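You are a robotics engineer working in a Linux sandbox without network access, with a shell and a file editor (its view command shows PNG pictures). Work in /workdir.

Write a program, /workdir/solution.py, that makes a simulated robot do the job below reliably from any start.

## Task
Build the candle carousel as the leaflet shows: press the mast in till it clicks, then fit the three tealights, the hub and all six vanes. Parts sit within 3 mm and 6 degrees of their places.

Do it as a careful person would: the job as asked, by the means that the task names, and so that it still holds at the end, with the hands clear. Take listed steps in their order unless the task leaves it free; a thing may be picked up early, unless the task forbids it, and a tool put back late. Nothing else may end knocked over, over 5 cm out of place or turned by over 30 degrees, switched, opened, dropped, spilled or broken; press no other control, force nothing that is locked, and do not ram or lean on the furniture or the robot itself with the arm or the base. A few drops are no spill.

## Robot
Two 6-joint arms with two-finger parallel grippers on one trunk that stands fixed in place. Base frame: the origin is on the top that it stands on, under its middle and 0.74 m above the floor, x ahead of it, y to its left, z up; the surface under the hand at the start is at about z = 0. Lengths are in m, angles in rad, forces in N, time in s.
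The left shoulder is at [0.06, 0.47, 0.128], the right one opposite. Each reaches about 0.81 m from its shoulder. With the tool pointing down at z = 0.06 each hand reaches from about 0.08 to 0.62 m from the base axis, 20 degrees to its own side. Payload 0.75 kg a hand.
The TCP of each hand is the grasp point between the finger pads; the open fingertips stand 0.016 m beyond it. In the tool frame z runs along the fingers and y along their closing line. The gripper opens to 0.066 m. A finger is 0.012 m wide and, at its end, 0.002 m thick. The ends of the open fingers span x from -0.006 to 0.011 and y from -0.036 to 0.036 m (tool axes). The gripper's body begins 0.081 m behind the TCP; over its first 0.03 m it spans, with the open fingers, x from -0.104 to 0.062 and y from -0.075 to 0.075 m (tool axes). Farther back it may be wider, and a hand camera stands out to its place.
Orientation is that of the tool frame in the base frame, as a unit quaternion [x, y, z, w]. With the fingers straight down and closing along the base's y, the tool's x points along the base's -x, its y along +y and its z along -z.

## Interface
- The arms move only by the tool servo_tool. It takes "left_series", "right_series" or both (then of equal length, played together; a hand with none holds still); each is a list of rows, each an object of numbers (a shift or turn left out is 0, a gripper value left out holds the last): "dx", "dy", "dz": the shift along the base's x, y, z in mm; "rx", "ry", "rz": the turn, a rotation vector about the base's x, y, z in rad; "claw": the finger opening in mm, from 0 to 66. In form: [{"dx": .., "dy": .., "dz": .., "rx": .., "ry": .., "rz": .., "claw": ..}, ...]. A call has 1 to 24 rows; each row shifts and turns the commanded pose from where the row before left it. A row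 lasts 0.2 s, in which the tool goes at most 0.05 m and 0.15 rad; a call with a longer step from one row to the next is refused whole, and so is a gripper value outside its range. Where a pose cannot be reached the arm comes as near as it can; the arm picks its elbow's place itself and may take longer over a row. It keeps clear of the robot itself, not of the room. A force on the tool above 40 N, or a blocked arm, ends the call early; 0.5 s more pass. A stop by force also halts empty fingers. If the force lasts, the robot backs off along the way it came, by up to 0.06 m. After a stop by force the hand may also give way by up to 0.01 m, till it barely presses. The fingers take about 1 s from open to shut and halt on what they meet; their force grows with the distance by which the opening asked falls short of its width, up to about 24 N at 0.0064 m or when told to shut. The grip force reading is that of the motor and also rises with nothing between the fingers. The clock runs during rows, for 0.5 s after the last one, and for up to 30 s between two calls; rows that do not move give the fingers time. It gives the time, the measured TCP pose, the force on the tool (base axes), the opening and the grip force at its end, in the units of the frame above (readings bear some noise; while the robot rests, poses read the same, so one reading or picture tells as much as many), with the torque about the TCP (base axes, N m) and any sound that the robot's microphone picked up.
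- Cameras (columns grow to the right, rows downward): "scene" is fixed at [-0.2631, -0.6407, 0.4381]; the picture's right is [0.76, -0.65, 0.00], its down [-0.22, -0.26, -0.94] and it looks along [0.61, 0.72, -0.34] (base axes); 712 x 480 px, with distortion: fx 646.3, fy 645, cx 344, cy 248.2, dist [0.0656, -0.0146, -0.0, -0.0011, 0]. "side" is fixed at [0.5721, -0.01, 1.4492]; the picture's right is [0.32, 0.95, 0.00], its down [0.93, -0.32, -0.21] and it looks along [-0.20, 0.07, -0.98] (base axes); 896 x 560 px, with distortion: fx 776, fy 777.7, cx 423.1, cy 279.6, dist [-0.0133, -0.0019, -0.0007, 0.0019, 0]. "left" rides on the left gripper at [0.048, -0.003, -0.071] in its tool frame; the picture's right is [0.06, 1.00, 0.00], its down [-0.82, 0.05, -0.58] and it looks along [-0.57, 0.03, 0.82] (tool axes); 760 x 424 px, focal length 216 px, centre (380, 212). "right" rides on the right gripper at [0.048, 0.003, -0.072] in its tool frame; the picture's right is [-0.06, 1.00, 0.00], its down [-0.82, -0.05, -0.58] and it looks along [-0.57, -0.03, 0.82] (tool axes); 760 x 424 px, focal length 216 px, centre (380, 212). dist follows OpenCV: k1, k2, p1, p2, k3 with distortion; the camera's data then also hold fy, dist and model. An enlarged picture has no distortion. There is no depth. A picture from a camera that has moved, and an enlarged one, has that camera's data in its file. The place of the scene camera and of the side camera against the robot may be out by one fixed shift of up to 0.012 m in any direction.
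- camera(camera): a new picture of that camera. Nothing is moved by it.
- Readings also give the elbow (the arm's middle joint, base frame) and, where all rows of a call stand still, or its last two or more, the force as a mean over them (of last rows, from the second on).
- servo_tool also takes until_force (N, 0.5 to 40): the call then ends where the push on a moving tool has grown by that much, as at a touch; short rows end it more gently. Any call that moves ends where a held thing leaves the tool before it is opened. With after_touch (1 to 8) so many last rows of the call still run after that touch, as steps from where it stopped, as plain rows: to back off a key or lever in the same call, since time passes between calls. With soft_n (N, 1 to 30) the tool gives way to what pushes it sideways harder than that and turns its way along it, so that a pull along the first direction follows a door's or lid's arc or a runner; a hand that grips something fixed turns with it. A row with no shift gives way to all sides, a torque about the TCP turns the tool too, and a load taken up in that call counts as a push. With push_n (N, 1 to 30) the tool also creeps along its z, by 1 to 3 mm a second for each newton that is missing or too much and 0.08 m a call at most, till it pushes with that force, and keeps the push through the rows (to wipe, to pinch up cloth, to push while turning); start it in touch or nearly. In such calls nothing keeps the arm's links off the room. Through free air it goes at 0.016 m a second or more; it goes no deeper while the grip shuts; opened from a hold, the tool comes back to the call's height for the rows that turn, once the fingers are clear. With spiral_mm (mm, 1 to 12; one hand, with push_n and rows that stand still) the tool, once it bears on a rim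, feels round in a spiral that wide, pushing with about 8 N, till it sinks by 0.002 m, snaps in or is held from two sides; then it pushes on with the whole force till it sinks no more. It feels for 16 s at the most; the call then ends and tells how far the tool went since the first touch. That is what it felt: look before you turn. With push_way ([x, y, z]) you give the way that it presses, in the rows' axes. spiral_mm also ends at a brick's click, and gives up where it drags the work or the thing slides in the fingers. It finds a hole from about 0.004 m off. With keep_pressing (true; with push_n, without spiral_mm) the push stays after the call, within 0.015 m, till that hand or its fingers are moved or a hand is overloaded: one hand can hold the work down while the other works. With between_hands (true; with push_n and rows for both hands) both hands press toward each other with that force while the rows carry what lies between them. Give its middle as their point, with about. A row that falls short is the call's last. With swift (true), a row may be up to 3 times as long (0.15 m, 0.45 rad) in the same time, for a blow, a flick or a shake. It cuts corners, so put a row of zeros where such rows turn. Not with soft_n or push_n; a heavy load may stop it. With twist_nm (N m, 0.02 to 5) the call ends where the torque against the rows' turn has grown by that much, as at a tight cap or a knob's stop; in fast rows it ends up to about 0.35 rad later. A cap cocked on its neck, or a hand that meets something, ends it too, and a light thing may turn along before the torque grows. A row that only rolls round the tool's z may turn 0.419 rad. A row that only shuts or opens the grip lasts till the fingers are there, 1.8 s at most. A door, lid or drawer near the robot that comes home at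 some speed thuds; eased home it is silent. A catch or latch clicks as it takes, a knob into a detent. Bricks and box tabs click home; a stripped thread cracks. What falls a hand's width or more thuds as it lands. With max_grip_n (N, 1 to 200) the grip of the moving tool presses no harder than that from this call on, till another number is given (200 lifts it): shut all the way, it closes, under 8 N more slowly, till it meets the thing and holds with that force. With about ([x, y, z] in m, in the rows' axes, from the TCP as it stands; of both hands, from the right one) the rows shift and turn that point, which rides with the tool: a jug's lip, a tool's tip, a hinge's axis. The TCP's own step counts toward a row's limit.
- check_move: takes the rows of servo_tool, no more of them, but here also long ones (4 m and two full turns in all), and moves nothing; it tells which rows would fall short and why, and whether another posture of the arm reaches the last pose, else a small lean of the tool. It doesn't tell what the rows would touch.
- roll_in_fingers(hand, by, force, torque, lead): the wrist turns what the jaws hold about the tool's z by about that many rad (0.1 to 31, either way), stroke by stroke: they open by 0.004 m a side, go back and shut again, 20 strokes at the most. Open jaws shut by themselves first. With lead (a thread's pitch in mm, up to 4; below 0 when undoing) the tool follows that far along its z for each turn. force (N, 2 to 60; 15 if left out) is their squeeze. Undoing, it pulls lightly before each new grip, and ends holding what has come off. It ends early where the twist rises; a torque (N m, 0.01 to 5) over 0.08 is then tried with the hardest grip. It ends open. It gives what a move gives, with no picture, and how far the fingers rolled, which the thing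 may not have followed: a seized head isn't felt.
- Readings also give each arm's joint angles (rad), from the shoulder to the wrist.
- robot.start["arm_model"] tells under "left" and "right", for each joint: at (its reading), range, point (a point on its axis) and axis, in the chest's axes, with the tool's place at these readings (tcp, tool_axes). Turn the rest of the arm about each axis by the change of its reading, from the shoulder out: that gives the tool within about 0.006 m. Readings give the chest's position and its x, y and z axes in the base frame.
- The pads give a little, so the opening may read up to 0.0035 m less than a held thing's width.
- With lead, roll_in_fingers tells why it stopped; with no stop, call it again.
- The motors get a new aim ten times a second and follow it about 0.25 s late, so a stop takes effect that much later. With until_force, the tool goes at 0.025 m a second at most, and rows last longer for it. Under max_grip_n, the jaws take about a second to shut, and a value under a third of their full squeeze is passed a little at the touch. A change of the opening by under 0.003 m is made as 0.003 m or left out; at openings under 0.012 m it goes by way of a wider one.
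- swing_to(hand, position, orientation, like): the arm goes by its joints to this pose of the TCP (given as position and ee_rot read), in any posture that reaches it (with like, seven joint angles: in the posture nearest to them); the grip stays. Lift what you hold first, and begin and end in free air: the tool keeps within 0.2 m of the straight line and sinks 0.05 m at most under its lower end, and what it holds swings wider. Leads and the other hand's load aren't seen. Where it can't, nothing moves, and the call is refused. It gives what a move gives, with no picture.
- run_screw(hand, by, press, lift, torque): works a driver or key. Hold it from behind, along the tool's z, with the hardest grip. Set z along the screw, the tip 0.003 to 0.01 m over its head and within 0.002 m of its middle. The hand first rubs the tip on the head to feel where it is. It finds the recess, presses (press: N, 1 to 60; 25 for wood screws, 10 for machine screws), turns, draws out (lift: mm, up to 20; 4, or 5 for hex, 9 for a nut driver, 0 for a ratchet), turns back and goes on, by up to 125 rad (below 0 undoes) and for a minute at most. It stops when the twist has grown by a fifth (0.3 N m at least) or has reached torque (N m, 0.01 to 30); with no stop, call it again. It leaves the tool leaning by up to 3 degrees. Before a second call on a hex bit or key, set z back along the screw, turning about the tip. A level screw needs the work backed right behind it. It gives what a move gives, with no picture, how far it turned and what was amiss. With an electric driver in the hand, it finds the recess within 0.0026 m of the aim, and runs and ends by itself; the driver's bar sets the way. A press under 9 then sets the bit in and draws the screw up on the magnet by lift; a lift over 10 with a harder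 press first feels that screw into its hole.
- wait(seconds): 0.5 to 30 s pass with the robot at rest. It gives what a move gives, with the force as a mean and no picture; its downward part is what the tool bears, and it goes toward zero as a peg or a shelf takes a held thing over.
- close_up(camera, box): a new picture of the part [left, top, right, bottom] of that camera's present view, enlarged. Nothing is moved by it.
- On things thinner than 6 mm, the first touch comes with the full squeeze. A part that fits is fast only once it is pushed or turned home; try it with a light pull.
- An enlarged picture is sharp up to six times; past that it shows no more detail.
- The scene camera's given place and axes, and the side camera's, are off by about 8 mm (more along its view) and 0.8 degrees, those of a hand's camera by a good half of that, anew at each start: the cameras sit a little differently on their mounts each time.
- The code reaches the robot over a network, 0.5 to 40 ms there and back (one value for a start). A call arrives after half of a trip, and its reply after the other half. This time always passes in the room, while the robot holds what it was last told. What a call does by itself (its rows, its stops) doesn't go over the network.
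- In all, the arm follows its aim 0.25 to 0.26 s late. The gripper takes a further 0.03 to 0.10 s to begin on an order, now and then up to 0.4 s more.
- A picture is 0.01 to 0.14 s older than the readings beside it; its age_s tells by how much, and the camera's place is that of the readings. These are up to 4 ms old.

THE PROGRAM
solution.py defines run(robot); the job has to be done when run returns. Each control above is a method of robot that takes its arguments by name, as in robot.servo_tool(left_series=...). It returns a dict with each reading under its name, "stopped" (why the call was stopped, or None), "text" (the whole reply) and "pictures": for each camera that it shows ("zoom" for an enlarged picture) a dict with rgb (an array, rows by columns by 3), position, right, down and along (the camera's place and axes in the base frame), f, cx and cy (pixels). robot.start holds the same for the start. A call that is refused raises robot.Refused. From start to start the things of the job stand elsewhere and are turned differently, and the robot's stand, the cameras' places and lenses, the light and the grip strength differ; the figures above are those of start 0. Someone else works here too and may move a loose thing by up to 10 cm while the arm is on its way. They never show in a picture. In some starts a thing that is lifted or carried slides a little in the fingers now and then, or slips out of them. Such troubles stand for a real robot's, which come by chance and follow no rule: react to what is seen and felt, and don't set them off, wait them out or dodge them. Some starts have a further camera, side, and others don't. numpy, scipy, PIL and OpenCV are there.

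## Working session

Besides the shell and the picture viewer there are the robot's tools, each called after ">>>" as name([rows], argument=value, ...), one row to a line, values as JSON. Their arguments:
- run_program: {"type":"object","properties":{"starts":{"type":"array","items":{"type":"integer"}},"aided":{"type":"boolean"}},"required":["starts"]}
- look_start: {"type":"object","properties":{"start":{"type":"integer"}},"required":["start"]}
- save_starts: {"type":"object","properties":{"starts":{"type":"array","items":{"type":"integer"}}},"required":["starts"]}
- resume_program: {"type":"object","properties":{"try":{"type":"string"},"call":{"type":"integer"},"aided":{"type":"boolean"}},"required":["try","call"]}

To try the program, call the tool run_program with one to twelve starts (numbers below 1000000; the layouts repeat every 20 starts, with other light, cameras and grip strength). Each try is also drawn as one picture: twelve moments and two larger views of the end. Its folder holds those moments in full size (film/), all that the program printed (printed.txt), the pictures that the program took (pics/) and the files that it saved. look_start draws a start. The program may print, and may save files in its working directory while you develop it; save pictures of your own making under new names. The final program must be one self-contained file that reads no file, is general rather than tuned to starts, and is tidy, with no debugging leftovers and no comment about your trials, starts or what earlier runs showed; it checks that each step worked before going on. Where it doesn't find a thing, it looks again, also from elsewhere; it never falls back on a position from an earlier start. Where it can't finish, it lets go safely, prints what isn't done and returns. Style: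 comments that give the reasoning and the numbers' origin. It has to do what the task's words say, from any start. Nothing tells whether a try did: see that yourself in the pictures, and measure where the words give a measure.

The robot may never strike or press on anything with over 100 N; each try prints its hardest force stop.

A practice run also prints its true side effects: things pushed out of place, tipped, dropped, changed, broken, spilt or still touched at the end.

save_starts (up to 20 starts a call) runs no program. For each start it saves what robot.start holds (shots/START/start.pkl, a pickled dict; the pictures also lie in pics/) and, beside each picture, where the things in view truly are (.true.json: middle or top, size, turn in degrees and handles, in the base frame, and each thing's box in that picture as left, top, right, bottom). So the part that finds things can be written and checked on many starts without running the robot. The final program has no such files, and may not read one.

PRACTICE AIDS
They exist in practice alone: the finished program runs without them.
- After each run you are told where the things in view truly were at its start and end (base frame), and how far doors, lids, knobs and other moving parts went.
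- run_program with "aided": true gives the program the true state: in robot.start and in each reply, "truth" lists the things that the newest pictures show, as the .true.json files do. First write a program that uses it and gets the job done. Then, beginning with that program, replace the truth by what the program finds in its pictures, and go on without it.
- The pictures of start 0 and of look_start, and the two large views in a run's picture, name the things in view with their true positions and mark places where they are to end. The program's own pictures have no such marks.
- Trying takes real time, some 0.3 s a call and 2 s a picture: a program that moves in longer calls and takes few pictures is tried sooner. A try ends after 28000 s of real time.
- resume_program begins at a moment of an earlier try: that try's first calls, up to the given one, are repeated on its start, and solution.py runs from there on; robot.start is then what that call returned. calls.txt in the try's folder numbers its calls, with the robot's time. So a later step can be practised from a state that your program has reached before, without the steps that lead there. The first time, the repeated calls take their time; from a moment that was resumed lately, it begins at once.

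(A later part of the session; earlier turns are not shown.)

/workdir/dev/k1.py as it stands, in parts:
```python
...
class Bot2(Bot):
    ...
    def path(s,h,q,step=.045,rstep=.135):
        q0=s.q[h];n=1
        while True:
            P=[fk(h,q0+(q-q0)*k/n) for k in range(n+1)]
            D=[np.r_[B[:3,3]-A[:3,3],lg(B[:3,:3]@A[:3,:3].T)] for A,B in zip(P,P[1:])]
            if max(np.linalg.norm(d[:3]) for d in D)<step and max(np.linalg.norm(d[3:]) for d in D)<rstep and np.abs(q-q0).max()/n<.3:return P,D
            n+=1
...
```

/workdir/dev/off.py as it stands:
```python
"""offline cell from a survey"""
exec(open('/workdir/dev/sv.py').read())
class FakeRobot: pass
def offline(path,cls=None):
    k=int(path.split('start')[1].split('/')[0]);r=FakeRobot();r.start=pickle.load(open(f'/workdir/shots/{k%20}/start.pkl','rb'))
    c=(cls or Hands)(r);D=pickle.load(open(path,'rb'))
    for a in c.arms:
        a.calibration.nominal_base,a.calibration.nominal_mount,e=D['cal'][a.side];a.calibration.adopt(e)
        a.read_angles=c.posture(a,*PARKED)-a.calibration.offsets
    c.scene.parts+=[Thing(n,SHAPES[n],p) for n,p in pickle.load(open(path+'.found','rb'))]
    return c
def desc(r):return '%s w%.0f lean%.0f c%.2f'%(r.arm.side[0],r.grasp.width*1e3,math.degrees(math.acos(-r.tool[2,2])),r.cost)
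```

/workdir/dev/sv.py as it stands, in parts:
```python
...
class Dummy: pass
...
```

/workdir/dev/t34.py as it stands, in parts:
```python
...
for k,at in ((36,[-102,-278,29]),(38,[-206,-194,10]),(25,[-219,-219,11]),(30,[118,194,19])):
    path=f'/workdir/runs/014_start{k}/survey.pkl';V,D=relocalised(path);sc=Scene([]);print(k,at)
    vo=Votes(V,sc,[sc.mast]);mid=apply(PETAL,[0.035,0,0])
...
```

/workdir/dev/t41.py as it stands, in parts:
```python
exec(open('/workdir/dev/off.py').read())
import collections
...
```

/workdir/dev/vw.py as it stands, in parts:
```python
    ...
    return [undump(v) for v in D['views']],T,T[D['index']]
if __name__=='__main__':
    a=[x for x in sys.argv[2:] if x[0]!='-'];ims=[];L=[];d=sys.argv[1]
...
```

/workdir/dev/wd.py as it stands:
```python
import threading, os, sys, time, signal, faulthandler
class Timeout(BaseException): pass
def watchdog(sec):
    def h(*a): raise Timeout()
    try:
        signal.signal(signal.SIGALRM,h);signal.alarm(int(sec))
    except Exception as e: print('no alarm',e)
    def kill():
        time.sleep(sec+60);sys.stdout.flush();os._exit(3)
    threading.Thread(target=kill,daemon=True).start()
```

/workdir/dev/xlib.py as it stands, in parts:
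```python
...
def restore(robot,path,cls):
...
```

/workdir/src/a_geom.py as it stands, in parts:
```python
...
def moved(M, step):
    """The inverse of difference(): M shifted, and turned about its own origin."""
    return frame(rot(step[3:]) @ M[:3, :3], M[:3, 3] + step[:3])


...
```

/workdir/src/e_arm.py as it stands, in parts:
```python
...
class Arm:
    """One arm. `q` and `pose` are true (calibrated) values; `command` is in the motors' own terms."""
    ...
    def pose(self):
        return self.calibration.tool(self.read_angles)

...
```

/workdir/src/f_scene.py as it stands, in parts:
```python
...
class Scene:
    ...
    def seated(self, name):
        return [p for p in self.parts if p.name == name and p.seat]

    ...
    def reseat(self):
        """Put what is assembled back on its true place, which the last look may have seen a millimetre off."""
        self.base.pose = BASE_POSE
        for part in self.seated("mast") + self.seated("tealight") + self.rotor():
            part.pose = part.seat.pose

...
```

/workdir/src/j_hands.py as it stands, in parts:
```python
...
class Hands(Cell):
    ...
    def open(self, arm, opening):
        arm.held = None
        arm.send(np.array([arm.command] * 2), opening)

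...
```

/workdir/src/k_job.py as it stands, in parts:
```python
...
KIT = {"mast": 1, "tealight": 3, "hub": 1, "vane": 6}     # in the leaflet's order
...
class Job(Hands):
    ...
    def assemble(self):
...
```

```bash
        scene.reseat()
        hub, *vanes = scene.rotor()
        before = yaw(hub.pose)
        view = view or self.close_look(arm, hub)
        belief = prior(1 * MM, np.array([1.5, 1.5, 6]) * DEG)
        if vanes:
            spin = rotor_spin(self.look(arm), scene.rotor(), [a.held for a in self.arms if a.held])
            spins = [0, spin] if abs(spin) < 10 * DEG else [spin]
        else:
            spins = np.array([0, 15, -15, 30]) * DEG
        agreement = []
        for spin in spins:
            trial = [Thing(t.name, t.shape, about_mast(spin) @ t.pose) for t in scene.rotor()]
            others = [t for t in scene.things if t not in scene.rotor()]
            agreement.append(fit_edges([(view, trial[0])], trial, others + trial, (3, 2, 1.5), belief).agreement)
        scene.spin_rotor(spins[np.argmax(np.array(agreement) + 0.02 * (np.array(spins) == 0))])
        self.refit(hub, [view], belief, vanes)
        hub.seat.local = shift(*hub.seat.local[:3, 3]) @ turn(Z, yaw(hub.pose))
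        return wrapped(yaw(hub.pose) - before)

    def await_rotor(self, arm):
        """Watch the hub till it has come to rest."""
        self.sight_rotor(arm)
        for _ in range(10):
            arm.call(self.robot.wait, seconds=1.0)
            if abs(self.sight_rotor(arm)) < 2 * DEG:
                break
        self.scene.reseat()

    def shut(self, arm, width):
        """Close the fingers; tells whether they have met something of this width."""
        arm.send(np.array([arm.command] * 2), 0.0)
        log("shut on", arm.opening / MM, "of", width / MM, arm.reply[arm.side + "_finger_force"])
        # The pads give by up to 3.5 mm; a petal still shows as a fraction of a millimetre.
        return width - 0.0045 < arm.opening < width + 0.003

    def open(self, arm, opening):
        arm.held = None
        arm.send(np.array([arm.command] * 2), opening)

    def let_go(self, arm, opening):
        self.open(arm, opening)
        self.draw_back(arm)

    def draw_back(self, arm):
        arm.go(arm.pose @ shift(z=-0.012), 0.006, rest=0)
        arm.go(arm.pose @ shift(z=0.012 - HOVER), 0.02)

    def reach_in(self, reach, thing):
        """From the hover, bring the open fingers round a part. Tells whether they have got there."""
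        arm, tool = reach.arm, thing.pose @ reach.grasp.hold
        arm.go(tool @ shift(z=-0.014), 0.02, within=1 * MM)
        arm.go(tool, 0.006, within=1.3 * MM)
        log("at grasp", (apply(arm.pose, TIP) - apply(tool, TIP)) / MM)
        return arm.miss(tool) < 3 * MM

    def take(self, reach, thing):
        arm = reach.arm
        if not (self.reach_in(reach, thing) and self.shut(arm, reach.grasp.width)):
            thing.shunned.add((arm, reach.grasp))
            self.let_go(arm, reach.opening)
            raise Trouble("the fingers missed the " + thing.name)
        # The closing fingers draw the part to their middle.
        grip = inverse(arm.pose) @ thing.pose
        grip[1, 3] -= apply(grip @ reach.grasp.hold, TIP)[1]
        arm.held, arm.grip, arm.grasp = thing, grip, reach.grasp
        thing.pose = arm.pose @ grip

    def pick(self, reach, thing):
        arm, planned = reach.arm, thing.pose
        self.travel(arm, reach.hover, reach.opening)
        if not self.sight(arm, thing):
            raise Lost(thing)
        distance, angle = apart(planned @ reach.grasp.hold, thing.pose @ reach.grasp.hold)
        if distance > 0.005 or angle > 8 * DEG:
            raise Trouble("the %s has shifted" % thing.name)
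        self.take(reach, thing)
        arm.go(shift(z=0.004) @ arm.pose, 0.004, rest=0)
        arm.go(shift(z=LIFT - 0.004) @ arm.pose, 0.012)
        self.sight_held(arm)

    def hand_over(self, giving, taking):
        giver, taker, thing = giving.arm, taking.arm, giving.arm.held
        self.travel(giver, giving.hover)
        self.travel(taker, taking.hover, taking.opening, meeting=True)
        if not self.sight(taker, thing):
            raise Lost(thing)
        giver.grip = inverse(giver.pose) @ thing.pose
        self.take(taking, thing)
        self.let_go(giver, giving.opening)
        self.sight_held(taker)

    def aim(self, arm, seat):
        """One picture of the held part and its seat: what is off in the calibration then cancels."""
        scene, thing, over = self.scene, arm.held, arm.pose
        scene.reseat()
        if thing.shape is HUB and seat.support.shape is MAST:
            # The hub hides the needle below it, so draw it aside, away from the camera.
            with contextlib.suppress(Trouble):
                arm.go(shift(*-0.042 * unit(over[:3, 0] * [1, 1, 0]) + 0.005 * Z) @ over, 0.02)
        view = self.look(arm, (apply(seat.pose, thing.shape.entry) + thing.middle) / 2, 0.065)
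        self.sight_held(arm, view)
        if seat.support.shape is HUB:
            if abs(self.sight_rotor(arm, view)) > 10 * DEG:
                raise Trouble("the hub has turned")
        elif seat.support is not scene.board:
            # Where it is too much hidden, its known place is good to a millimetre as well.
            self.refit(seat.support, [view], prior(np.array([1, 1, 0.5]) * MM, 0.2 * DEG))

    def lower(self, arm, seat, height, step, within=None):
        """Take the held part to this height over its seat. Gives how far above that it has stayed."""
        point = apply(arm.grip, arm.held.shape.entry)
        goal = shift(z=height) @ seat.pose @ inverse(arm.grip)
        arm.go(goal, step, within, point)
        miss = apply(arm.pose, point) - apply(goal, point)
        log("lowered to", height / MM, miss / MM, difference(goal, arm.pose)[3:] / DEG, arm.reply[arm.side + "_contact_force"])
        return miss[2]

    def enter(self, arm, seat):
        """Get the held part a little way into its seat; if it stays on the rim, look and aim again."""
        for _ in range(4):
            self.aim(arm, seat)
            if np.linalg.norm((arm.held.pose - seat.pose)[:2, 3]) > 0.01:
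                self.lower(arm, seat, seat.depth + OVER, 0.02)
            self.lower(arm, seat, seat.depth + 0.003, 0.008, 0.9 * MM)
            # The arm gives about 1 mm per newton, so a part on the rim is pressed with some 6 N only.
            if self.lower(arm, seat, max(seat.depth - 0.007, -0.001), 0.003) < 0.004:
                return
            self.lower(arm, seat, seat.depth + 0.01, 0.006)
        raise Trouble("the %s doesn't go in" % arm.held.name)

    def press_home(self, arm):
        """Push the mast down till its catch is heard; such a push fit takes 30 N at the most."""
        for force in (18, 24, 30):
            if not arm.snapped:
                arm.call(self.robot.servo_tool, **{arm.side + "_series": [{}] * 7}, push_n=force, push_way=[0, 0, -1])
        arm.anchor()

    def place(self, reach):
        """Put the held part in its seat and open the fingers."""
        arm, seat, thing = reach.arm, reach.seat, reach.arm.held
        self.travel(arm, reach.hover)
        arm.snapped = False
        self.enter(arm, seat)
        if seat.depth > 0.007:
            self.lower(arm, seat, -0.001, 0.003)
        if thing.shape is MAST:
            self.press_home(arm)
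        self.open(arm, reach.opening)
        thing.pose, thing.shunned = seat.pose, set()

    def second_look(self, arm, thing, views):
        """Add a close view of a thing from another side."""
        for arm in (arm, arm.other):
            goal = self.viewpoint(arm, thing, 0.07, unlike=[view.pose[:3, 3] for view in views])
            if goal is not None and not arm.held:
                self.travel(arm, goal)
                return views.append(self.close_look(arm, thing))

    def sits(self, arm, thing, seat):
        """Whether a part is in its place, well within the 3 mm and 6 degrees allowed. Raises Lost if it is gone."""
        views = [self.close_look(arm, thing)]
        for again in (False, True):
            if again:
                self.second_look(arm, thing, views)
            thing.pose = seat.pose
            found = self.refit(thing, views, prior(1.5 * MM, 2 * DEG))
            distance, angle = pose_change(thing.shape, seat.pose, thing.pose)
            log("sits", thing.name, found, distance / MM, angle / DEG)
            if found and distance < 2.7 * MM and angle < 5 * DEG:
                return True
        if not found:
            raise Lost(thing)
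        return False

    def drag_rotor(self, arm, angle):
        """With the open fingers round a seated vane, turn the hub. Caged so, it neither jams nor runs on."""
        path, done = self.planner.drag(arm, arm.pose, angle)
        log("drag", angle / DEG, done / DEG)
        if len(path):
            for q in path[[len(path) // 2, -1]]:
                if ball_gap(*arm_balls(arm, q), *arm_balls(arm.other, arm.other.q)) < 0.06:
                    self.park(arm.other, make_way=False)
            arm.follow(path, rest=2)
            self.scene.spin_rotor(done)

    def turn_rotor(self, arms, angle):
        reach = self.planner.crank(arms, angle)
        if not reach:
            raise Trouble("the hub can't be turned")
        arm = reach.arm
        if arm.other.held:
            self.park(arm.other)
        self.travel(arm, reach.hover, reach.opening)
        if abs(self.sight_rotor(arm)) > 10 * DEG:
            raise Trouble("the hub has turned")
        if self.reach_in(reach, reach.vane):
            self.drag_rotor(arm, angle)
        self.draw_back(arm)
        self.await_rotor(arm)
E
cat > src/k_job.py <<'E'
# --------------------------------------------------------------------------
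# The job: the leaflet's steps in their order, and what to do when one fails
# --------------------------------------------------------------------------

KIT = {"mast": 1, "tealight": 3, "hub": 1, "vane": 6}     # in the leaflet's order
TRIES_A_PART = 6


class Job(Hands):
    def facing(self, arm):
        """The direction from the mast to an arm's shoulder."""
        x, y = (arm.calibration.base - BASE_POSE)[:2, 3]
        return math.atan2(y, x)

    def free_seats(self, name):
        scene = self.scene
        if name == "mast":
            local = shift(z=(BASE_HEIGHT - SOCKET_DEPTH) * MM)
            return [Seat(scene.base, local @ turn(Z, k * 30 * DEG), SOCKET_DEPTH * MM) for k in range(12)]
        if name == "hub":
            # At best with a slot 30 degrees to either side of the left arm, which fits most vanes.
            local = shift(z=(MAST_LENGTH - NEEDLE_LENGTH) * MM) @ turn(Z, self.facing(self.left) + 30 * DEG)
            return [Seat(scene.seated("mast")[0], local @ turn(Z, k * 20 * DEG), NEEDLE_LENGTH * MM, 0.2 * (k % 3 > 0))
                    for k in range(18)]
        support, places, depth = ((scene.base, POCKETS, POCKET_DEPTH) if name == "tealight"
                                  else (scene.seated("hub")[0], SLOTS, PEG_LENGTH))
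        seats = [Seat(support, local, depth * MM) for local in places
                 if not any(np.allclose(local, part.seat.local) for part in scene.seated(name))]
        if name == "vane" and scene.seated(name):
            # An arm reaches the slots within some 40 degrees of its own side; others have to be brought there.
            for direction in [self.facing(arm) + aside * DEG for arm in self.arms for aside in (-25, 0, 25)]:
                spin, seat = min(((wrapped(direction - yaw(s.pose)), s) for s in seats if not s.spin),
                                 key=lambda entry: abs(entry[0]))
                if abs(spin) > 15 * DEG:
                    seats.append(Seat(support, seat.local, seat.depth, 0.6 + 0.3 * abs(spin), spin))
        return seats

    def missing(self):
        return {name: count - sum(part.name == name for part in self.scene.parts) for name, count in KIT.items()}

    def take_stock(self, views, **region):
        """Add the missing parts that some views show. Gives places where others may be."""
        found, hints = find_parts(views, self.scene, self.missing(), list(self.scene.parts), **region)
        self.scene.parts += found
        log("found", [(t.name, t.middle / MM) for t in found], "hints", hints)
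        return hints

    def look_around(self, place):
        """Look for missing parts round a place, from up to four sides."""
        marker, views = Thing("place", VANE, shift(*place - VANE.centre)), []
        arms = sorted((arm for arm in self.arms if not arm.held), key=lambda arm: np.linalg.norm(arm.pose[:3, 3] - place))
        # Beside the mast, a part may also have stayed on the rotor.
        top = 0.22 if self.scene.rotor() and np.linalg.norm(place[:2]) < 0.15 else 0.075
        for back in (0.13, 0.1, 0.16, 0.1):
            for arm in arms:
                goal = self.viewpoint(arm, marker, back, unlike=[view.pose[:3, 3] for view in views])
                if goal is not None:
                    with contextlib.suppress(Trouble):
                        self.travel(arm, goal, WIDE_OPEN)
                        views.append(self.look(arm))
                        break
            if len(views) >= 2:
                self.drop_absent(views)
                self.take_stock(views, low=place[:2] - 0.17, high=np.r_[place[:2] + 0.17, top])
                if not any(self.missing().values()):
                    break

    def drop_absent(self, views):
        """Forget the loose parts that should show well in some views and don't."""
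        for part in self.scene.loose():
            trial, others = copy.copy(part), [t for t in self.scene.things if t is not part]
            near = [view for view in views if np.linalg.norm(view.pose[:3, 3] - part.middle) < 0.33]
            fit = fit_edges([(view, trial) for view in near], [trial], others, (3, 2, 1.5), prior(1.5 * MM, 2 * DEG))
            if fit.count > 120 and fit.share < 0.8 * part.shape.least_share:
                log("absent", part.name, part.middle / MM, fit.share, fit.count)
                self.scene.parts.remove(part)

    def search(self):
        """Look over the whole table again, and then closely wherever it shows a trace of a missing part."""
        views = [view for arm in self.arms if not arm.held for view in self.sweep(arm, SURVEY)]
        self.drop_absent(views)
        self.follow_up(self.take_stock(views))

    def follow_up(self, hints):
        for place in hints:
            if any(self.missing().values()) and all(np.linalg.norm(place - p.middle) > 0.03 for p in self.scene.parts):
                self.look_around(place)

    def choose(self, name):
        """The loose part of a kind to go next, and the plan for it.

        Those on top go first, then those near the mast, which the petals would later be in the way of.
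        """
        def covered(part):
            points = apply(part.pose, part.shape.skin(4)[0]) + 0.008 * Z
            return any(other.shape.distance(apply(inverse(other.pose), points)).min() < 0
                       for other in self.scene.loose() if other is not part)

        seats = self.free_seats(name)
        for part in sorted(self.scene.loose(name),
                           key=lambda p: covered(p) + 0.1 * len(p.shunned) + np.linalg.norm(p.middle[:2])):
            pair = self.planner.plan(part, seats)
            if pair:
                log("PLAN", name, part.middle / MM, describe(pair))
                return part, pair
        raise Trouble("no %s can be taken" % name)

    def fetch(self, name):
        for _ in range(4):
            part, pair = self.choose(name)
            if not pair.placing.seat.spin:
                break
            self.turn_rotor(self.arms, pair.placing.seat.spin)
        self.pick(pair.pick, part)
        return pair.pick.arm

    def deliver(self, arm):
        """Bring the held part to its seat, or to a place from which that can be done."""
        part = arm.held
        for _ in range(6):
            holding = Reach(arm, Grasp(inverse(arm.grip), arm.grasp.width, seats=arm.grasp.seats), None, None, 0)
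            pair = self.planner.plan(part, self.free_seats(part.name), holding)
            log("DELIVER", part.name, pair and describe(pair))
            if not pair:
                break
            if pair.meeting:
                self.hand_over(*pair.meeting)
                arm = arm.other
            elif pair.placing.seat.spin:
                self.turn_rotor([arm.other], pair.placing.seat.spin)
            else:
                self.place(pair.placing)
                return self.release(arm, part, pair.placing.seat)
        self.lay_down(arm)

    def release(self, arm, part, seat):
        """Draw back from a placed part, and count it as done only if it is seen to sit."""
        scene = self.scene
        part.information = prior(1.5 * MM, np.array([0.5, 0.5, 3]) * DEG)
        if seat.support is scene.board:
            return self.draw_back(arm)
        part.seat = self.free_seats("mast")[0] if part.shape is MAST else seat
        try:
            self.draw_back(arm)
            if part in scene.rotor():
                self.await_rotor(arm)
            if not self.sits(arm, part, part.seat) or (part.shape is MAST and not arm.snapped):
                raise Trouble("the %s doesn't sit in its place" % part.name)
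        except Trouble:
            part.seat = None
            raise
        scene.reseat()

    def lay_down(self, arm):
        """Set a held part down on a free spot of the board, however it lies in the fingers."""
        part, scene = arm.held, self.scene
        raise Trouble("no way to lay it down")

    def recover(self, trouble):
        """Find out what the hands hold, and look for a part that has gone."""
        if isinstance(trouble, Lost):
            part = trouble.thing
        else:
            part = None
        for arm in self.arms:
            if arm.held:
                try:
                    self.sight_held(arm)
                    part = None
                except Lost:
                    if arm.opening > 0.003:
                        raise
                    part = arm.held
                    self.open(arm, 0.03)
        if part:
            self.scene.parts.remove(part)
            self.look_around(np.r_[part.middle[:2], 0.025])

    def next_step(self, tries):
        for name, count in KIT.items():
            if len(self.scene.seated(name)) < count:
                if tries[name] < TRIES_A_PART * count + 4:
                    return name
                if name != "tealight":     # the other parts don't rest on these
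                    break
        return None

    def build(self):
        self.follow_up(self.take_stock(self.survey()))
        keep(self, "survey")
        self.assemble()

    def assemble(self):
        tries = collections.Counter()
        while name := self.next_step(tries):
            tries[name] += 1
            try:
                holder = next((arm for arm in self.arms if arm.held), None)
                if holder or self.scene.loose(name):
                    self.deliver(holder or self.fetch(name))
                else:
                    self.search()
            except Trouble as trouble:
                log("TROUBLE", traceback.format_exc(limit=-3))
                self.recover(trouble)
            keep(self, "%s%d" % (name, len(self.scene.seated(name))))
E
sed -i 's/^import contextlib/import collections\nimport contextlib/' src/a_geom.py
python3 - <<'E'
s=open('/workdir/dev/xlib.py').read()
s=s.replace("if k in('command','casts','grip','width')","if k in('command','casts','grip','grasp')")
s=s.replace("    c.scene.mast=c.scene.parts[0];","    ")
s=s.replace("def tdump(t):return {k:(v if k!='seat' or v is None else (v.support.name,v.local,v.depth)) for k,v in t.__dict__.items() if k!='shape'}","def tdump(t):return {k:(v if k!='seat' or v is None else (v.support.name,v.local,v.depth)) for k,v in t.__dict__.items() if k not in('shape','shunned')}")
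s=s.replace("rest={k:v for k,v in a.__dict__.items() if k in('command','casts','grip','grasp')})","rest={k:v for k,v in a.__dict__.items() if k in('command','casts','grip')},grasp=a.grasp and a.grasp.__dict__)")
s=s.replace("a.held=None if d['held']","a.grasp=d.get('grasp') and Grasp(**d['grasp']);a.held=None if d['held']")
s=s.replace("            for t in o['text']","            if o.get('truth'):s.truth=o['truth']\n            for t in o['text']")
s=s.replace("s.last=r.start\n","s.last=r.start;s.truth=r.start.get('truth');s.origin=s.truth and board_origin(s.truth)\n")
s=s.replace("n=_P.n),open('views/%03d.pkl'%_nv,'wb'));log('   view',_nv);return","n=_P.n,truth=_P.truth,origin=_P.origin),open('views/%03d.pkl'%_nv,'wb'));log('   view',_nv,truth_error(thing));return")
s=s.replace("dict(rgb=cv2.imencode('.png',v.rgb)[1]","dict(rgb=cv2.imencode('.png',v.rgb,[cv2.IMWRITE_PNG_COMPRESSION,1])[1]")
s+='''
BBOX={'vane':np.array([.0411,0,.003]),'hub':np.array([0,0,.017]),'tealight':np.array([0,0,.012]),'mast':np.array([0,0,.075]),'base':np.array([0,0,.01])}
def things_of(T):return T['things'] if isinstance(T,dict) else T
def board_origin(T):
    b=[t for t in things_of(T) if 'board' in t['name']];return np.r_[b[0]['centre'][:2],0] if b else None
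def truth_error(f):
    try:
        if not _P.truth:return ''
        at=apply(f.pose,BBOX[f.name])+_P.origin
        t=min((t for t in things_of(_P.truth) if f.name in t['name']),key=lambda t:np.linalg.norm(at-t['centre']))
        dy=(yaw(f.pose)/DEG-t['yaw']+{'tealight':90,'base':-90}.get(f.name,0)+180)%360-180
        if f.name=='hub':dy=(dy+30)%60-30
        return 'ERR %s yaw %.1f tilt %.1f/%d true %s %d'%(np.round((at-t['centre'])/MM,1),dy*(f.name!='mast'),tilt(f.pose)/DEG,t['tilt'],np.round((t['centre']-_P.origin)/MM),t['yaw'])
    except Exception as e:return repr(e)
def describe(p):
    d=lambda r:'%s w%.0f lean%.0f c%.2f'%(r.arm.side[0],r.grasp.width*1e3,math.degrees(math.acos(np.clip(-r.tool[2,2],-1,1))) if r.tool is not None else -1,r.cost)
    s=p.placing.seat
    return '%s -> %s%s on %s yaw %.0f spin %.0f'%(d(p.pick),'MEET(%s) '%d(p.meeting[0]) if p.meeting else '',d(p.placing),s.support.name,yaw(s.pose)/DEG,s.spin/DEG)
'''
open('/workdir/dev/xlib.py','w').write(s)
E
cat > dev/x_7.py <<'E'
def run(robot):
    def go():
        global KIT
        c=Job(Proxy(robot))
        c.follow_up(c.take_stock(c.survey()));keep(c,'survey')
        step=c.next_step
        def ns(tries):
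            tries['tealight']=99
            if sum(tries.values())-99>len([p for p in c.scene.parts if p.seat])+5:return None
            return step(tries)
        c.next_step=ns
        c.assemble()
    guarded(go,1200)
E
python3 dev/build.py dev/x_7.py; python3 -m pyflakes solution.py 2>&1 | head
```

```text
    def placings(self, arm, thing, grasps, seats, count):
        options = [reach for seat in seats for reach in reaches(arm, grasps, seat.pose, seat.depth + OVER, seat)]
        return cheapest(options, lambda reach: self.has_room(reach, thing), count)


built 2586 lines
python3.13: No module named pyflakes
```

```bash
cd /workdir; cat > dev/mock.py <<'E'
"""logic/planner test: perfect arms and eyes. python3 dev/mock.py path... [-v]"""
exec(open('/workdir/dev/off.py').read())
exec(open('/workdir/dev/xlib.py').read())
VERB='-v' in sys.argv
EV=collections.Counter()
def log(*a):
    if a[0] in('TROUBLE',):print(*a)
    elif VERB and a[0] in('PLAN','DELIVER','drag'):print(*a)
    if a[0]=='drag':EV['drag']+=1
    if a[0]=='DELIVER' and a[2] and 'MEET' in a[2]:EV['meet']+=1
    if a[0]=='DELIVER' and a[2] and 'on board' in a[2]:EV['board']+=1
def keep(*a,**k):pass
rng=np.random.default_rng(1)
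def follow(s,path,opening=None,rest=1):
    EV['rows']+=len(path)+rest+2.5
    s.read_angles=path[-1]-s.calibration.offsets;s.command=s.read_angles
    if opening is not None:s.opening=opening
    if s.held:s.held.pose=s.pose@s.grip
def send(s,c,opening=None):
    EV['rows']+=5
    if opening is not None:s.opening=opening
def call(s,m,**k):s.snapped=True;EV['rows']+=5
Arm.follow,Arm.send,Arm.anchor,Arm.call=follow,send,lambda s:None,call
FakeRobot.wait=FakeRobot.servo_tool=None
class MJ(Job):
    def look(s,arm,at=None,radius=0):
        v=Dummy();v.pose=arm.pose@arm.calibration.mount;EV['pics']+=1;return v
    def refit(s,t,views,belief,riders=()):return True
    def sight_rotor(s,arm,view=None):s.scene.reseat();EV['pics']+=2;return 0
    def shut(s,arm,w):arm.opening=w-.001;arm.reply={arm.side+'_contact_force':0};return True
    def take(s,reach,t):
        Job.take(s,reach,t);a=reach.arm
        a.grip=moved(a.grip,rng.normal(size=6)*[.0008,0,.001,.01,.025,.015]);t.pose=a.pose@a.grip
    def search(s):raise KeyError('search')
def load(p):
    if p.endswith('survey.pkl') and 'state_' not in p:return offline(p,MJ)
    r=FakeRobot();r.start={};r.Refused=KeyError;c=restore(r,p,MJ);return c
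if __name__=='__main__':
  for p in [a for a in sys.argv[1:] if a[0]!='-']:
    c=load(p);EV.clear();t0=time.process_time()
    for a in c.arms:a.command=a.read_angles;a.reply={a.side+'_contact_force':0}
    watchdog(400)
    try:c.assemble()
    except KeyError as e:print(repr(e))
    print(p,{n:len(c.scene.seated(n)) for n in KIT},dict(EV),'sim~%.0f cpu %.0f'%(EV['rows']*.2,time.process_time()-t0),flush=True)
E
ls runs/014_start*/survey.pkl.found; timeout 500 python3 dev/mock.py runs/014_start34/survey.pkl -v
```

```text
runs/014_start21/survey.pkl.found
runs/014_start25/survey.pkl.found
runs/014_start30/survey.pkl.found
runs/014_start34/survey.pkl.found
runs/014_start35/survey.pkl.found
runs/014_start36/survey.pkl.found
runs/014_start37/survey.pkl.found
runs/014_start38/survey.pkl.found
PLAN mast [ 70. 150.  88.] l w12 lean15 c0.40 -> l w12 lean15 c0.51 on base yaw -60 spin 0
DELIVER mast l w12 lean-1 c0.00 -> l w12 lean17 c0.50 on base yaw -60 spin 0
PLAN tealight [-158.94    0.95   19.95] r w39 lean10 c0.36 -> r w39 lean10 c0.49 on base yaw 180 spin 0
DELIVER tealight r w39 lean-1 c0.00 -> r w39 lean10 c0.36 on base yaw 180 spin 0
PLAN tealight [-163.59  240.06   18.7 ] l w39 lean5 c0.40 -> l w39 lean20 c0.63 on base yaw 60 spin 0
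DELIVER tealight l w39 lean-1 c0.00 -> l w39 lean20 c0.41 on base yaw 60 spin 0
PLAN tealight [-90.21 390.54  20.67] l w39 lean10 c0.36 -> l w39 lean10 c0.45 on board yaw 0 spin 0
DELIVER tealight l w39 lean-1 c0.00 -> l w39 lean8 c0.44 on board yaw 0 spin 0
PLAN tealight [-129.66   40.     21.  ] r w39 lean10 c0.37 -> r w39 lean10 c0.49 on base yaw -60 spin 0
DELIVER tealight r w39 lean-1 c0.00 -> r w39 lean10 c0.36 on base yaw -60 spin 0
PLAN hub [102.48 245.57  26.87] l w15 lean30 c0.80 -> l w15 lean30 c0.84 on mast yaw 144 spin 0
DELIVER hub l w15 lean-1 c0.00 -> l w15 lean29 c1.07 on mast yaw 144 spin 0
PLAN vane [  64.74 -121.14   20.69] r w2 lean37 c0.52 -> MEET(r w2 lean59 c0.87) l w9 lean30 c0.68 on hub yaw 84 spin 0
DELIVER vane r w2 lean-1 c0.00 -> MEET(r w2 lean59 c0.86) l w9 lean30 c0.68 on hub yaw 84 spin 0
DELIVER vane l w9 lean-1 c0.00 -> l w9 lean30 c0.40 on hub yaw 84 spin 0
PLAN vane [ -15.13 -175.41   29.03] r w9 lean0 c0.45 -> r w9 lean0 c0.47 on hub yaw -96 spin 0
DELIVER vane r w9 lean-1 c0.00 -> r w9 lean1 c0.36 on hub yaw -96 spin 0
PLAN vane [ 145.09 -241.89   19.06] r w2 lean38 c0.47 -> MEET(r w2 lean80 c0.73) l w9 lean30 c0.68 on hub yaw 144 spin 0
DELIVER vane r w2 lean-1 c0.00 -> MEET(r w2 lean80 c0.73) l w9 lean30 c0.68 on hub yaw 144 spin 0
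DELIVER vane l w9 lean-1 c0.00 -> l w9 lean30 c0.48 on hub yaw 144 spin 0
TROUBLE Traceback (most recent call last):
  File "/workdir/src/k_job.py", line 200, in assemble
    self.deliver(holder or self.fetch(name))
                           ~~~~~~~~~~^^^^^^
  File "/workdir/src/k_job.py", line 110, in fetch
    part, pair = self.choose(name)
                 ~~~~~~~~~~~^^^^^^
  File "/workdir/src/k_job.py", line 106, in choose
    raise Trouble("no %s can be taken" % name)
Trouble: no vane can be taken

TROUBLE Traceback (most recent call last):
  File "/workdir/src/k_job.py", line 200, in assemble
    self.deliver(holder or self.fetch(name))
                           ~~~~~~~~~~^^^^^^
  File "/workdir/src/k_job.py", line 110, in fetch
    part, pair = self.choose(name)
                 ~~~~~~~~~~~^^^^^^
  File "/workdir/src/k_job.py", line 106, in choose
    raise Trouble("no %s can be taken" % name)
Trouble: no vane can be taken

TROUBLE Traceback (most recent call last):
  File "/workdir/src/k_job.py", line 200, in assemble
    self.deliver(holder or self.fetch(name))
                           ~~~~~~~~~~^^^^^^
  File "/workdir/src/k_job.py", line 110, in fetch
    part, pair = self.choose(name)
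                 ~~~~~~~~~~~^^^^^^
  File "/workdir/src/k_job.py", line 106, in choose
    raise Trouble("no %s can be taken" % name)
Trouble: no vane can be taken

TROUBLE Traceback (most recent call last):
  File "/workdir/src/k_job.py", line 200, in assemble
    self.deliver(holder or self.fetch(name))
                           ~~~~~~~~~~^^^^^^
  File "/workdir/src/k_job.py", line 110, in fetch
    part, pair = self.choose(name)
                 ~~~~~~~~~~~^^^^^^
  File "/workdir/src/k_job.py", line 106, in choose
    raise Trouble("no %s can be taken" % name)
Trouble: no vane can be taken

TROUBLE Traceback (most recent call last):
  File "/workdir/src/k_job.py", line 200, in assemble
    self.deliver(holder or self.fetch(name))
                           ~~~~~~~~~~^^^^^^
  File "/workdir/src/k_job.py", line 110, in fetch
    part, pair = self.choose(name)
                 ~~~~~~~~~~~^^^^^^
  File "/workdir/src/k_job.py", line 106, in choose
    raise Trouble("no %s can be taken" % name)
Trouble: no vane can be taken

TROUBLE Traceback (most recent call last):
  File "/workdir/src/k_job.py", line 200, in assemble
    self.deliver(holder or self.fetch(name))
                           ~~~~~~~~~~^^^^^^
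  File "/workdir/src/k_job.py", line 110, in fetch
    part, pair = self.choose(name)
                 ~~~~~~~~~~~^^^^^^
  File "/workdir/src/k_job.py", line 106, in choose
    raise Trouble("no %s can be taken" % name)
Trouble: no vane can be taken

TROUBLE Traceback (most recent call last):
  File "/workdir/src/k_job.py", line 200, in assemble
    self.deliver(holder or self.fetch(name))
                           ~~~~~~~~~~^^^^^^
  File "/workdir/src/k_job.py", line 110, in fetch
    part, pair = self.choose(name)
                 ~~~~~~~~~~~^^^^^^
  File "/workdir/src/k_job.py", line 106, in choose
    raise Trouble("no %s can be taken" % name)
Trouble: no vane can be taken

TROUBLE Traceback (most recent call last):
  File "/workdir/src/k_job.py", line 200, in assemble
    self.deliver(holder or self.fetch(name))
                           ~~~~~~~~~~^^^^^^
  File "/workdir/src/k_job.py", line 110, in fetch
    part, pair = self.choose(name)
                 ~~~~~~~~~~~^^^^^^
  File "/workdir/src/k_job.py", line 106, in choose
    raise Trouble("no %s can be taken" % name)
Trouble: no vane can be taken

TROUBLE Traceback (most recent call last):
  File "/workdir/src/k_job.py", line 200, in assemble
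    self.deliver(holder or self.fetch(name))
                           ~~~~~~~~~~^^^^^^
  File "/workdir/src/k_job.py", line 110, in fetch
    part, pair = self.choose(name)
                 ~~~~~~~~~~~^^^^^^
  File "/workdir/src/k_job.py", line 106, in choose
    raise Trouble("no %s can be taken" % name)
Trouble: no vane can be taken

TROUBLE Traceback (most recent call last):
  File "/workdir/src/k_job.py", line 200, in assemble
    self.deliver(holder or self.fetch(name))
                           ~~~~~~~~~~^^^^^^
  File "/workdir/src/k_job.py", line 110, in fetch
    part, pair = self.choose(name)
                 ~~~~~~~~~~~^^^^^^
  File "/workdir/src/k_job.py", line 106, in choose
    raise Trouble("no %s can be taken" % name)
Trouble: no vane can be taken

TROUBLE Traceback (most recent call last):
  File "/workdir/src/k_job.py", line 200, in assemble
    self.deliver(holder or self.fetch(name))
                           ~~~~~~~~~~^^^^^^
  File "/workdir/src/k_job.py", line 110, in fetch
    part, pair = self.choose(name)
                 ~~~~~~~~~~~^^^^^^
  File "/workdir/src/k_job.py", line 106, in choose
    raise Trouble("no %s can be taken" % name)
Trouble: no vane can be taken

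TROUBLE Traceback (most recent call last):
  File "/workdir/src/k_job.py", line 200, in assemble
    self.deliver(holder or self.fetch(name))
                           ~~~~~~~~~~^^^^^^
  File "/workdir/src/k_job.py", line 110, in fetch
    part, pair = self.choose(name)
                 ~~~~~~~~~~~^^^^^^
  File "/workdir/src/k_job.py", line 106, in choose
    raise Trouble("no %s can be taken" % name)
Trouble: no vane can be taken

TROUBLE Traceback (most recent call last):
  File "/workdir/src/k_job.py", line 200, in assemble
    self.deliver(holder or self.fetch(name))
                           ~~~~~~~~~~^^^^^^
  File "/workdir/src/k_job.py", line 110, in fetch
    part, pair = self.choose(name)
                 ~~~~~~~~~~~^^^^^^
  File "/workdir/src/k_job.py", line 106, in choose
    raise Trouble("no %s can be taken" % name)
Trouble: no vane can be taken

TROUBLE Traceback (most recent call last):
  File "/workdir/src/k_job.py", line 200, in assemble
    self.deliver(holder or self.fetch(name))
                           ~~~~~~~~~~^^^^^^
  File "/workdir/src/k_job.py", line 110, in fetch
    part, pair = self.choose(name)
                 ~~~~~~~~~~~^^^^^^
  File "/workdir/src/k_job.py", line 106, in choose
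    raise Trouble("no %s can be taken" % name)
Trouble: no vane can be taken

TROUBLE Traceback (most recent call last):
  File "/workdir/src/k_job.py", line 200, in assemble
    self.deliver(holder or self.fetch(name))
                           ~~~~~~~~~~^^^^^^
  File "/workdir/src/k_job.py", line 110, in fetch
    part, pair = self.choose(name)
                 ~~~~~~~~~~~^^^^^^
  File "/workdir/src/k_job.py", line 106, in choose
    raise Trouble("no %s can be taken" % name)
Trouble: no vane can be taken

TROUBLE Traceback (most recent call last):
  File "/workdir/src/k_job.py", line 200, in assemble
    self.deliver(holder or self.fetch(name))
                           ~~~~~~~~~~^^^^^^
  File "/workdir/src/k_job.py", line 110, in fetch
    part, pair = self.choose(name)
                 ~~~~~~~~~~~^^^^^^
  File "/workdir/src/k_job.py", line 106, in choose
    raise Trouble("no %s can be taken" % name)
Trouble: no vane can be taken

TROUBLE Traceback (most recent call last):
  File "/workdir/src/k_job.py", line 200, in assemble
    self.deliver(holder or self.fetch(name))
                           ~~~~~~~~~~^^^^^^
  File "/workdir/src/k_job.py", line 110, in fetch
    part, pair = self.choose(name)
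                 ~~~~~~~~~~~^^^^^^
  File "/workdir/src/k_job.py", line 106, in choose
    raise Trouble("no %s can be taken" % name)
Trouble: no vane can be taken

TROUBLE Traceback (most recent call last):
  File "/workdir/src/k_job.py", line 200, in assemble
    self.deliver(holder or self.fetch(name))
                           ~~~~~~~~~~^^^^^^
  File "/workdir/src/k_job.py", line 110, in fetch
    part, pair = self.choose(name)
                 ~~~~~~~~~~~^^^^^^
  File "/workdir/src/k_job.py", line 106, in choose
    raise Trouble("no %s can be taken" % name)
Trouble: no vane can be taken

TROUBLE Traceback (most recent call last):
  File "/workdir/src/k_job.py", line 200, in assemble
    self.deliver(holder or self.fetch(name))
                           ~~~~~~~~~~^^^^^^
  File "/workdir/src/k_job.py", line 110, in fetch
    part, pair = self.choose(name)
                 ~~~~~~~~~~~^^^^^^
  File "/workdir/src/k_job.py", line 106, in choose
    raise Trouble("no %s can be taken" % name)
Trouble: no vane can be taken

TROUBLE Traceback (most recent call last):
  File "/workdir/src/k_job.py", line 200, in assemble
    self.deliver(holder or self.fetch(name))
                           ~~~~~~~~~~^^^^^^
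  File "/workdir/src/k_job.py", line 110, in fetch
    part, pair = self.choose(name)
                 ~~~~~~~~~~~^^^^^^
  File "/workdir/src/k_job.py", line 106, in choose
    raise Trouble("no %s can be taken" % name)
Trouble: no vane can be taken
Traceback (most recent call last):
  File "/workdir/dev/mock.py", line 43, in <module>
    try:c.assemble()
        ~~~~~~~~~~^^
  File "/workdir/src/k_job.py", line 200, in assemble
    self.deliver(holder or self.fetch(name))
                           ~~~~~~~~~~^^^^^^
  File "/workdir/src/k_job.py", line 110, in fetch
    part, pair = self.choose(name)
                 ~~~~~~~~~~~^^^^^^
  File "/workdir/src/k_job.py", line 102, in choose
    pair = self.planner.plan(part, seats)
  File "/workdir/src/i_grasps.py", line 307, in plan
    return pair or self.from_hand_to_hand(thing, seats, holding)
                   ~~~~~~~~~~~~~~~~~~~~~~^^^^^^^^^^^^^^^^^^^^^^^
  File "/workdir/src/i_grasps.py", line 297, in from_hand_to_hand
    pair.meeting = self.meeting(pair.pick.arm, pair.pick.grasp, pair.placing.arm, pair.placing.grasp, thing)
                   ~~~~~~~~~~~~^^^^^^^^^^^^^^^^^^^^^^^^^^^^^^^^^^^^^^^^^^^^^^^^^^^^^^^^^^^^^^^^^^^^^^^^^^^^^
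  File "/workdir/src/i_grasps.py", line 262, in meeting
    R = np.array([rot(a * DEG * Z) @ rot(b * DEG * X) @ rot(c * DEG * toward) @ np.c_[toward, -Z, np.cross(toward, -Z)]
                  ~~~~~~~~~~~~~~~~~~~~~~~~~~~~~~~~~~~~~~~~~~~~~~~~~~~~~~~~~~~~^~~~~~~~~~~~~~~~~~~~~~~~~~~~~~~~~~~~~~~~~
  File "/workdir/dev/wd.py", line 4, in h
    def h(*a): raise Timeout()
               ^^^^^^^^^^^^^^^
wd.Timeout
```

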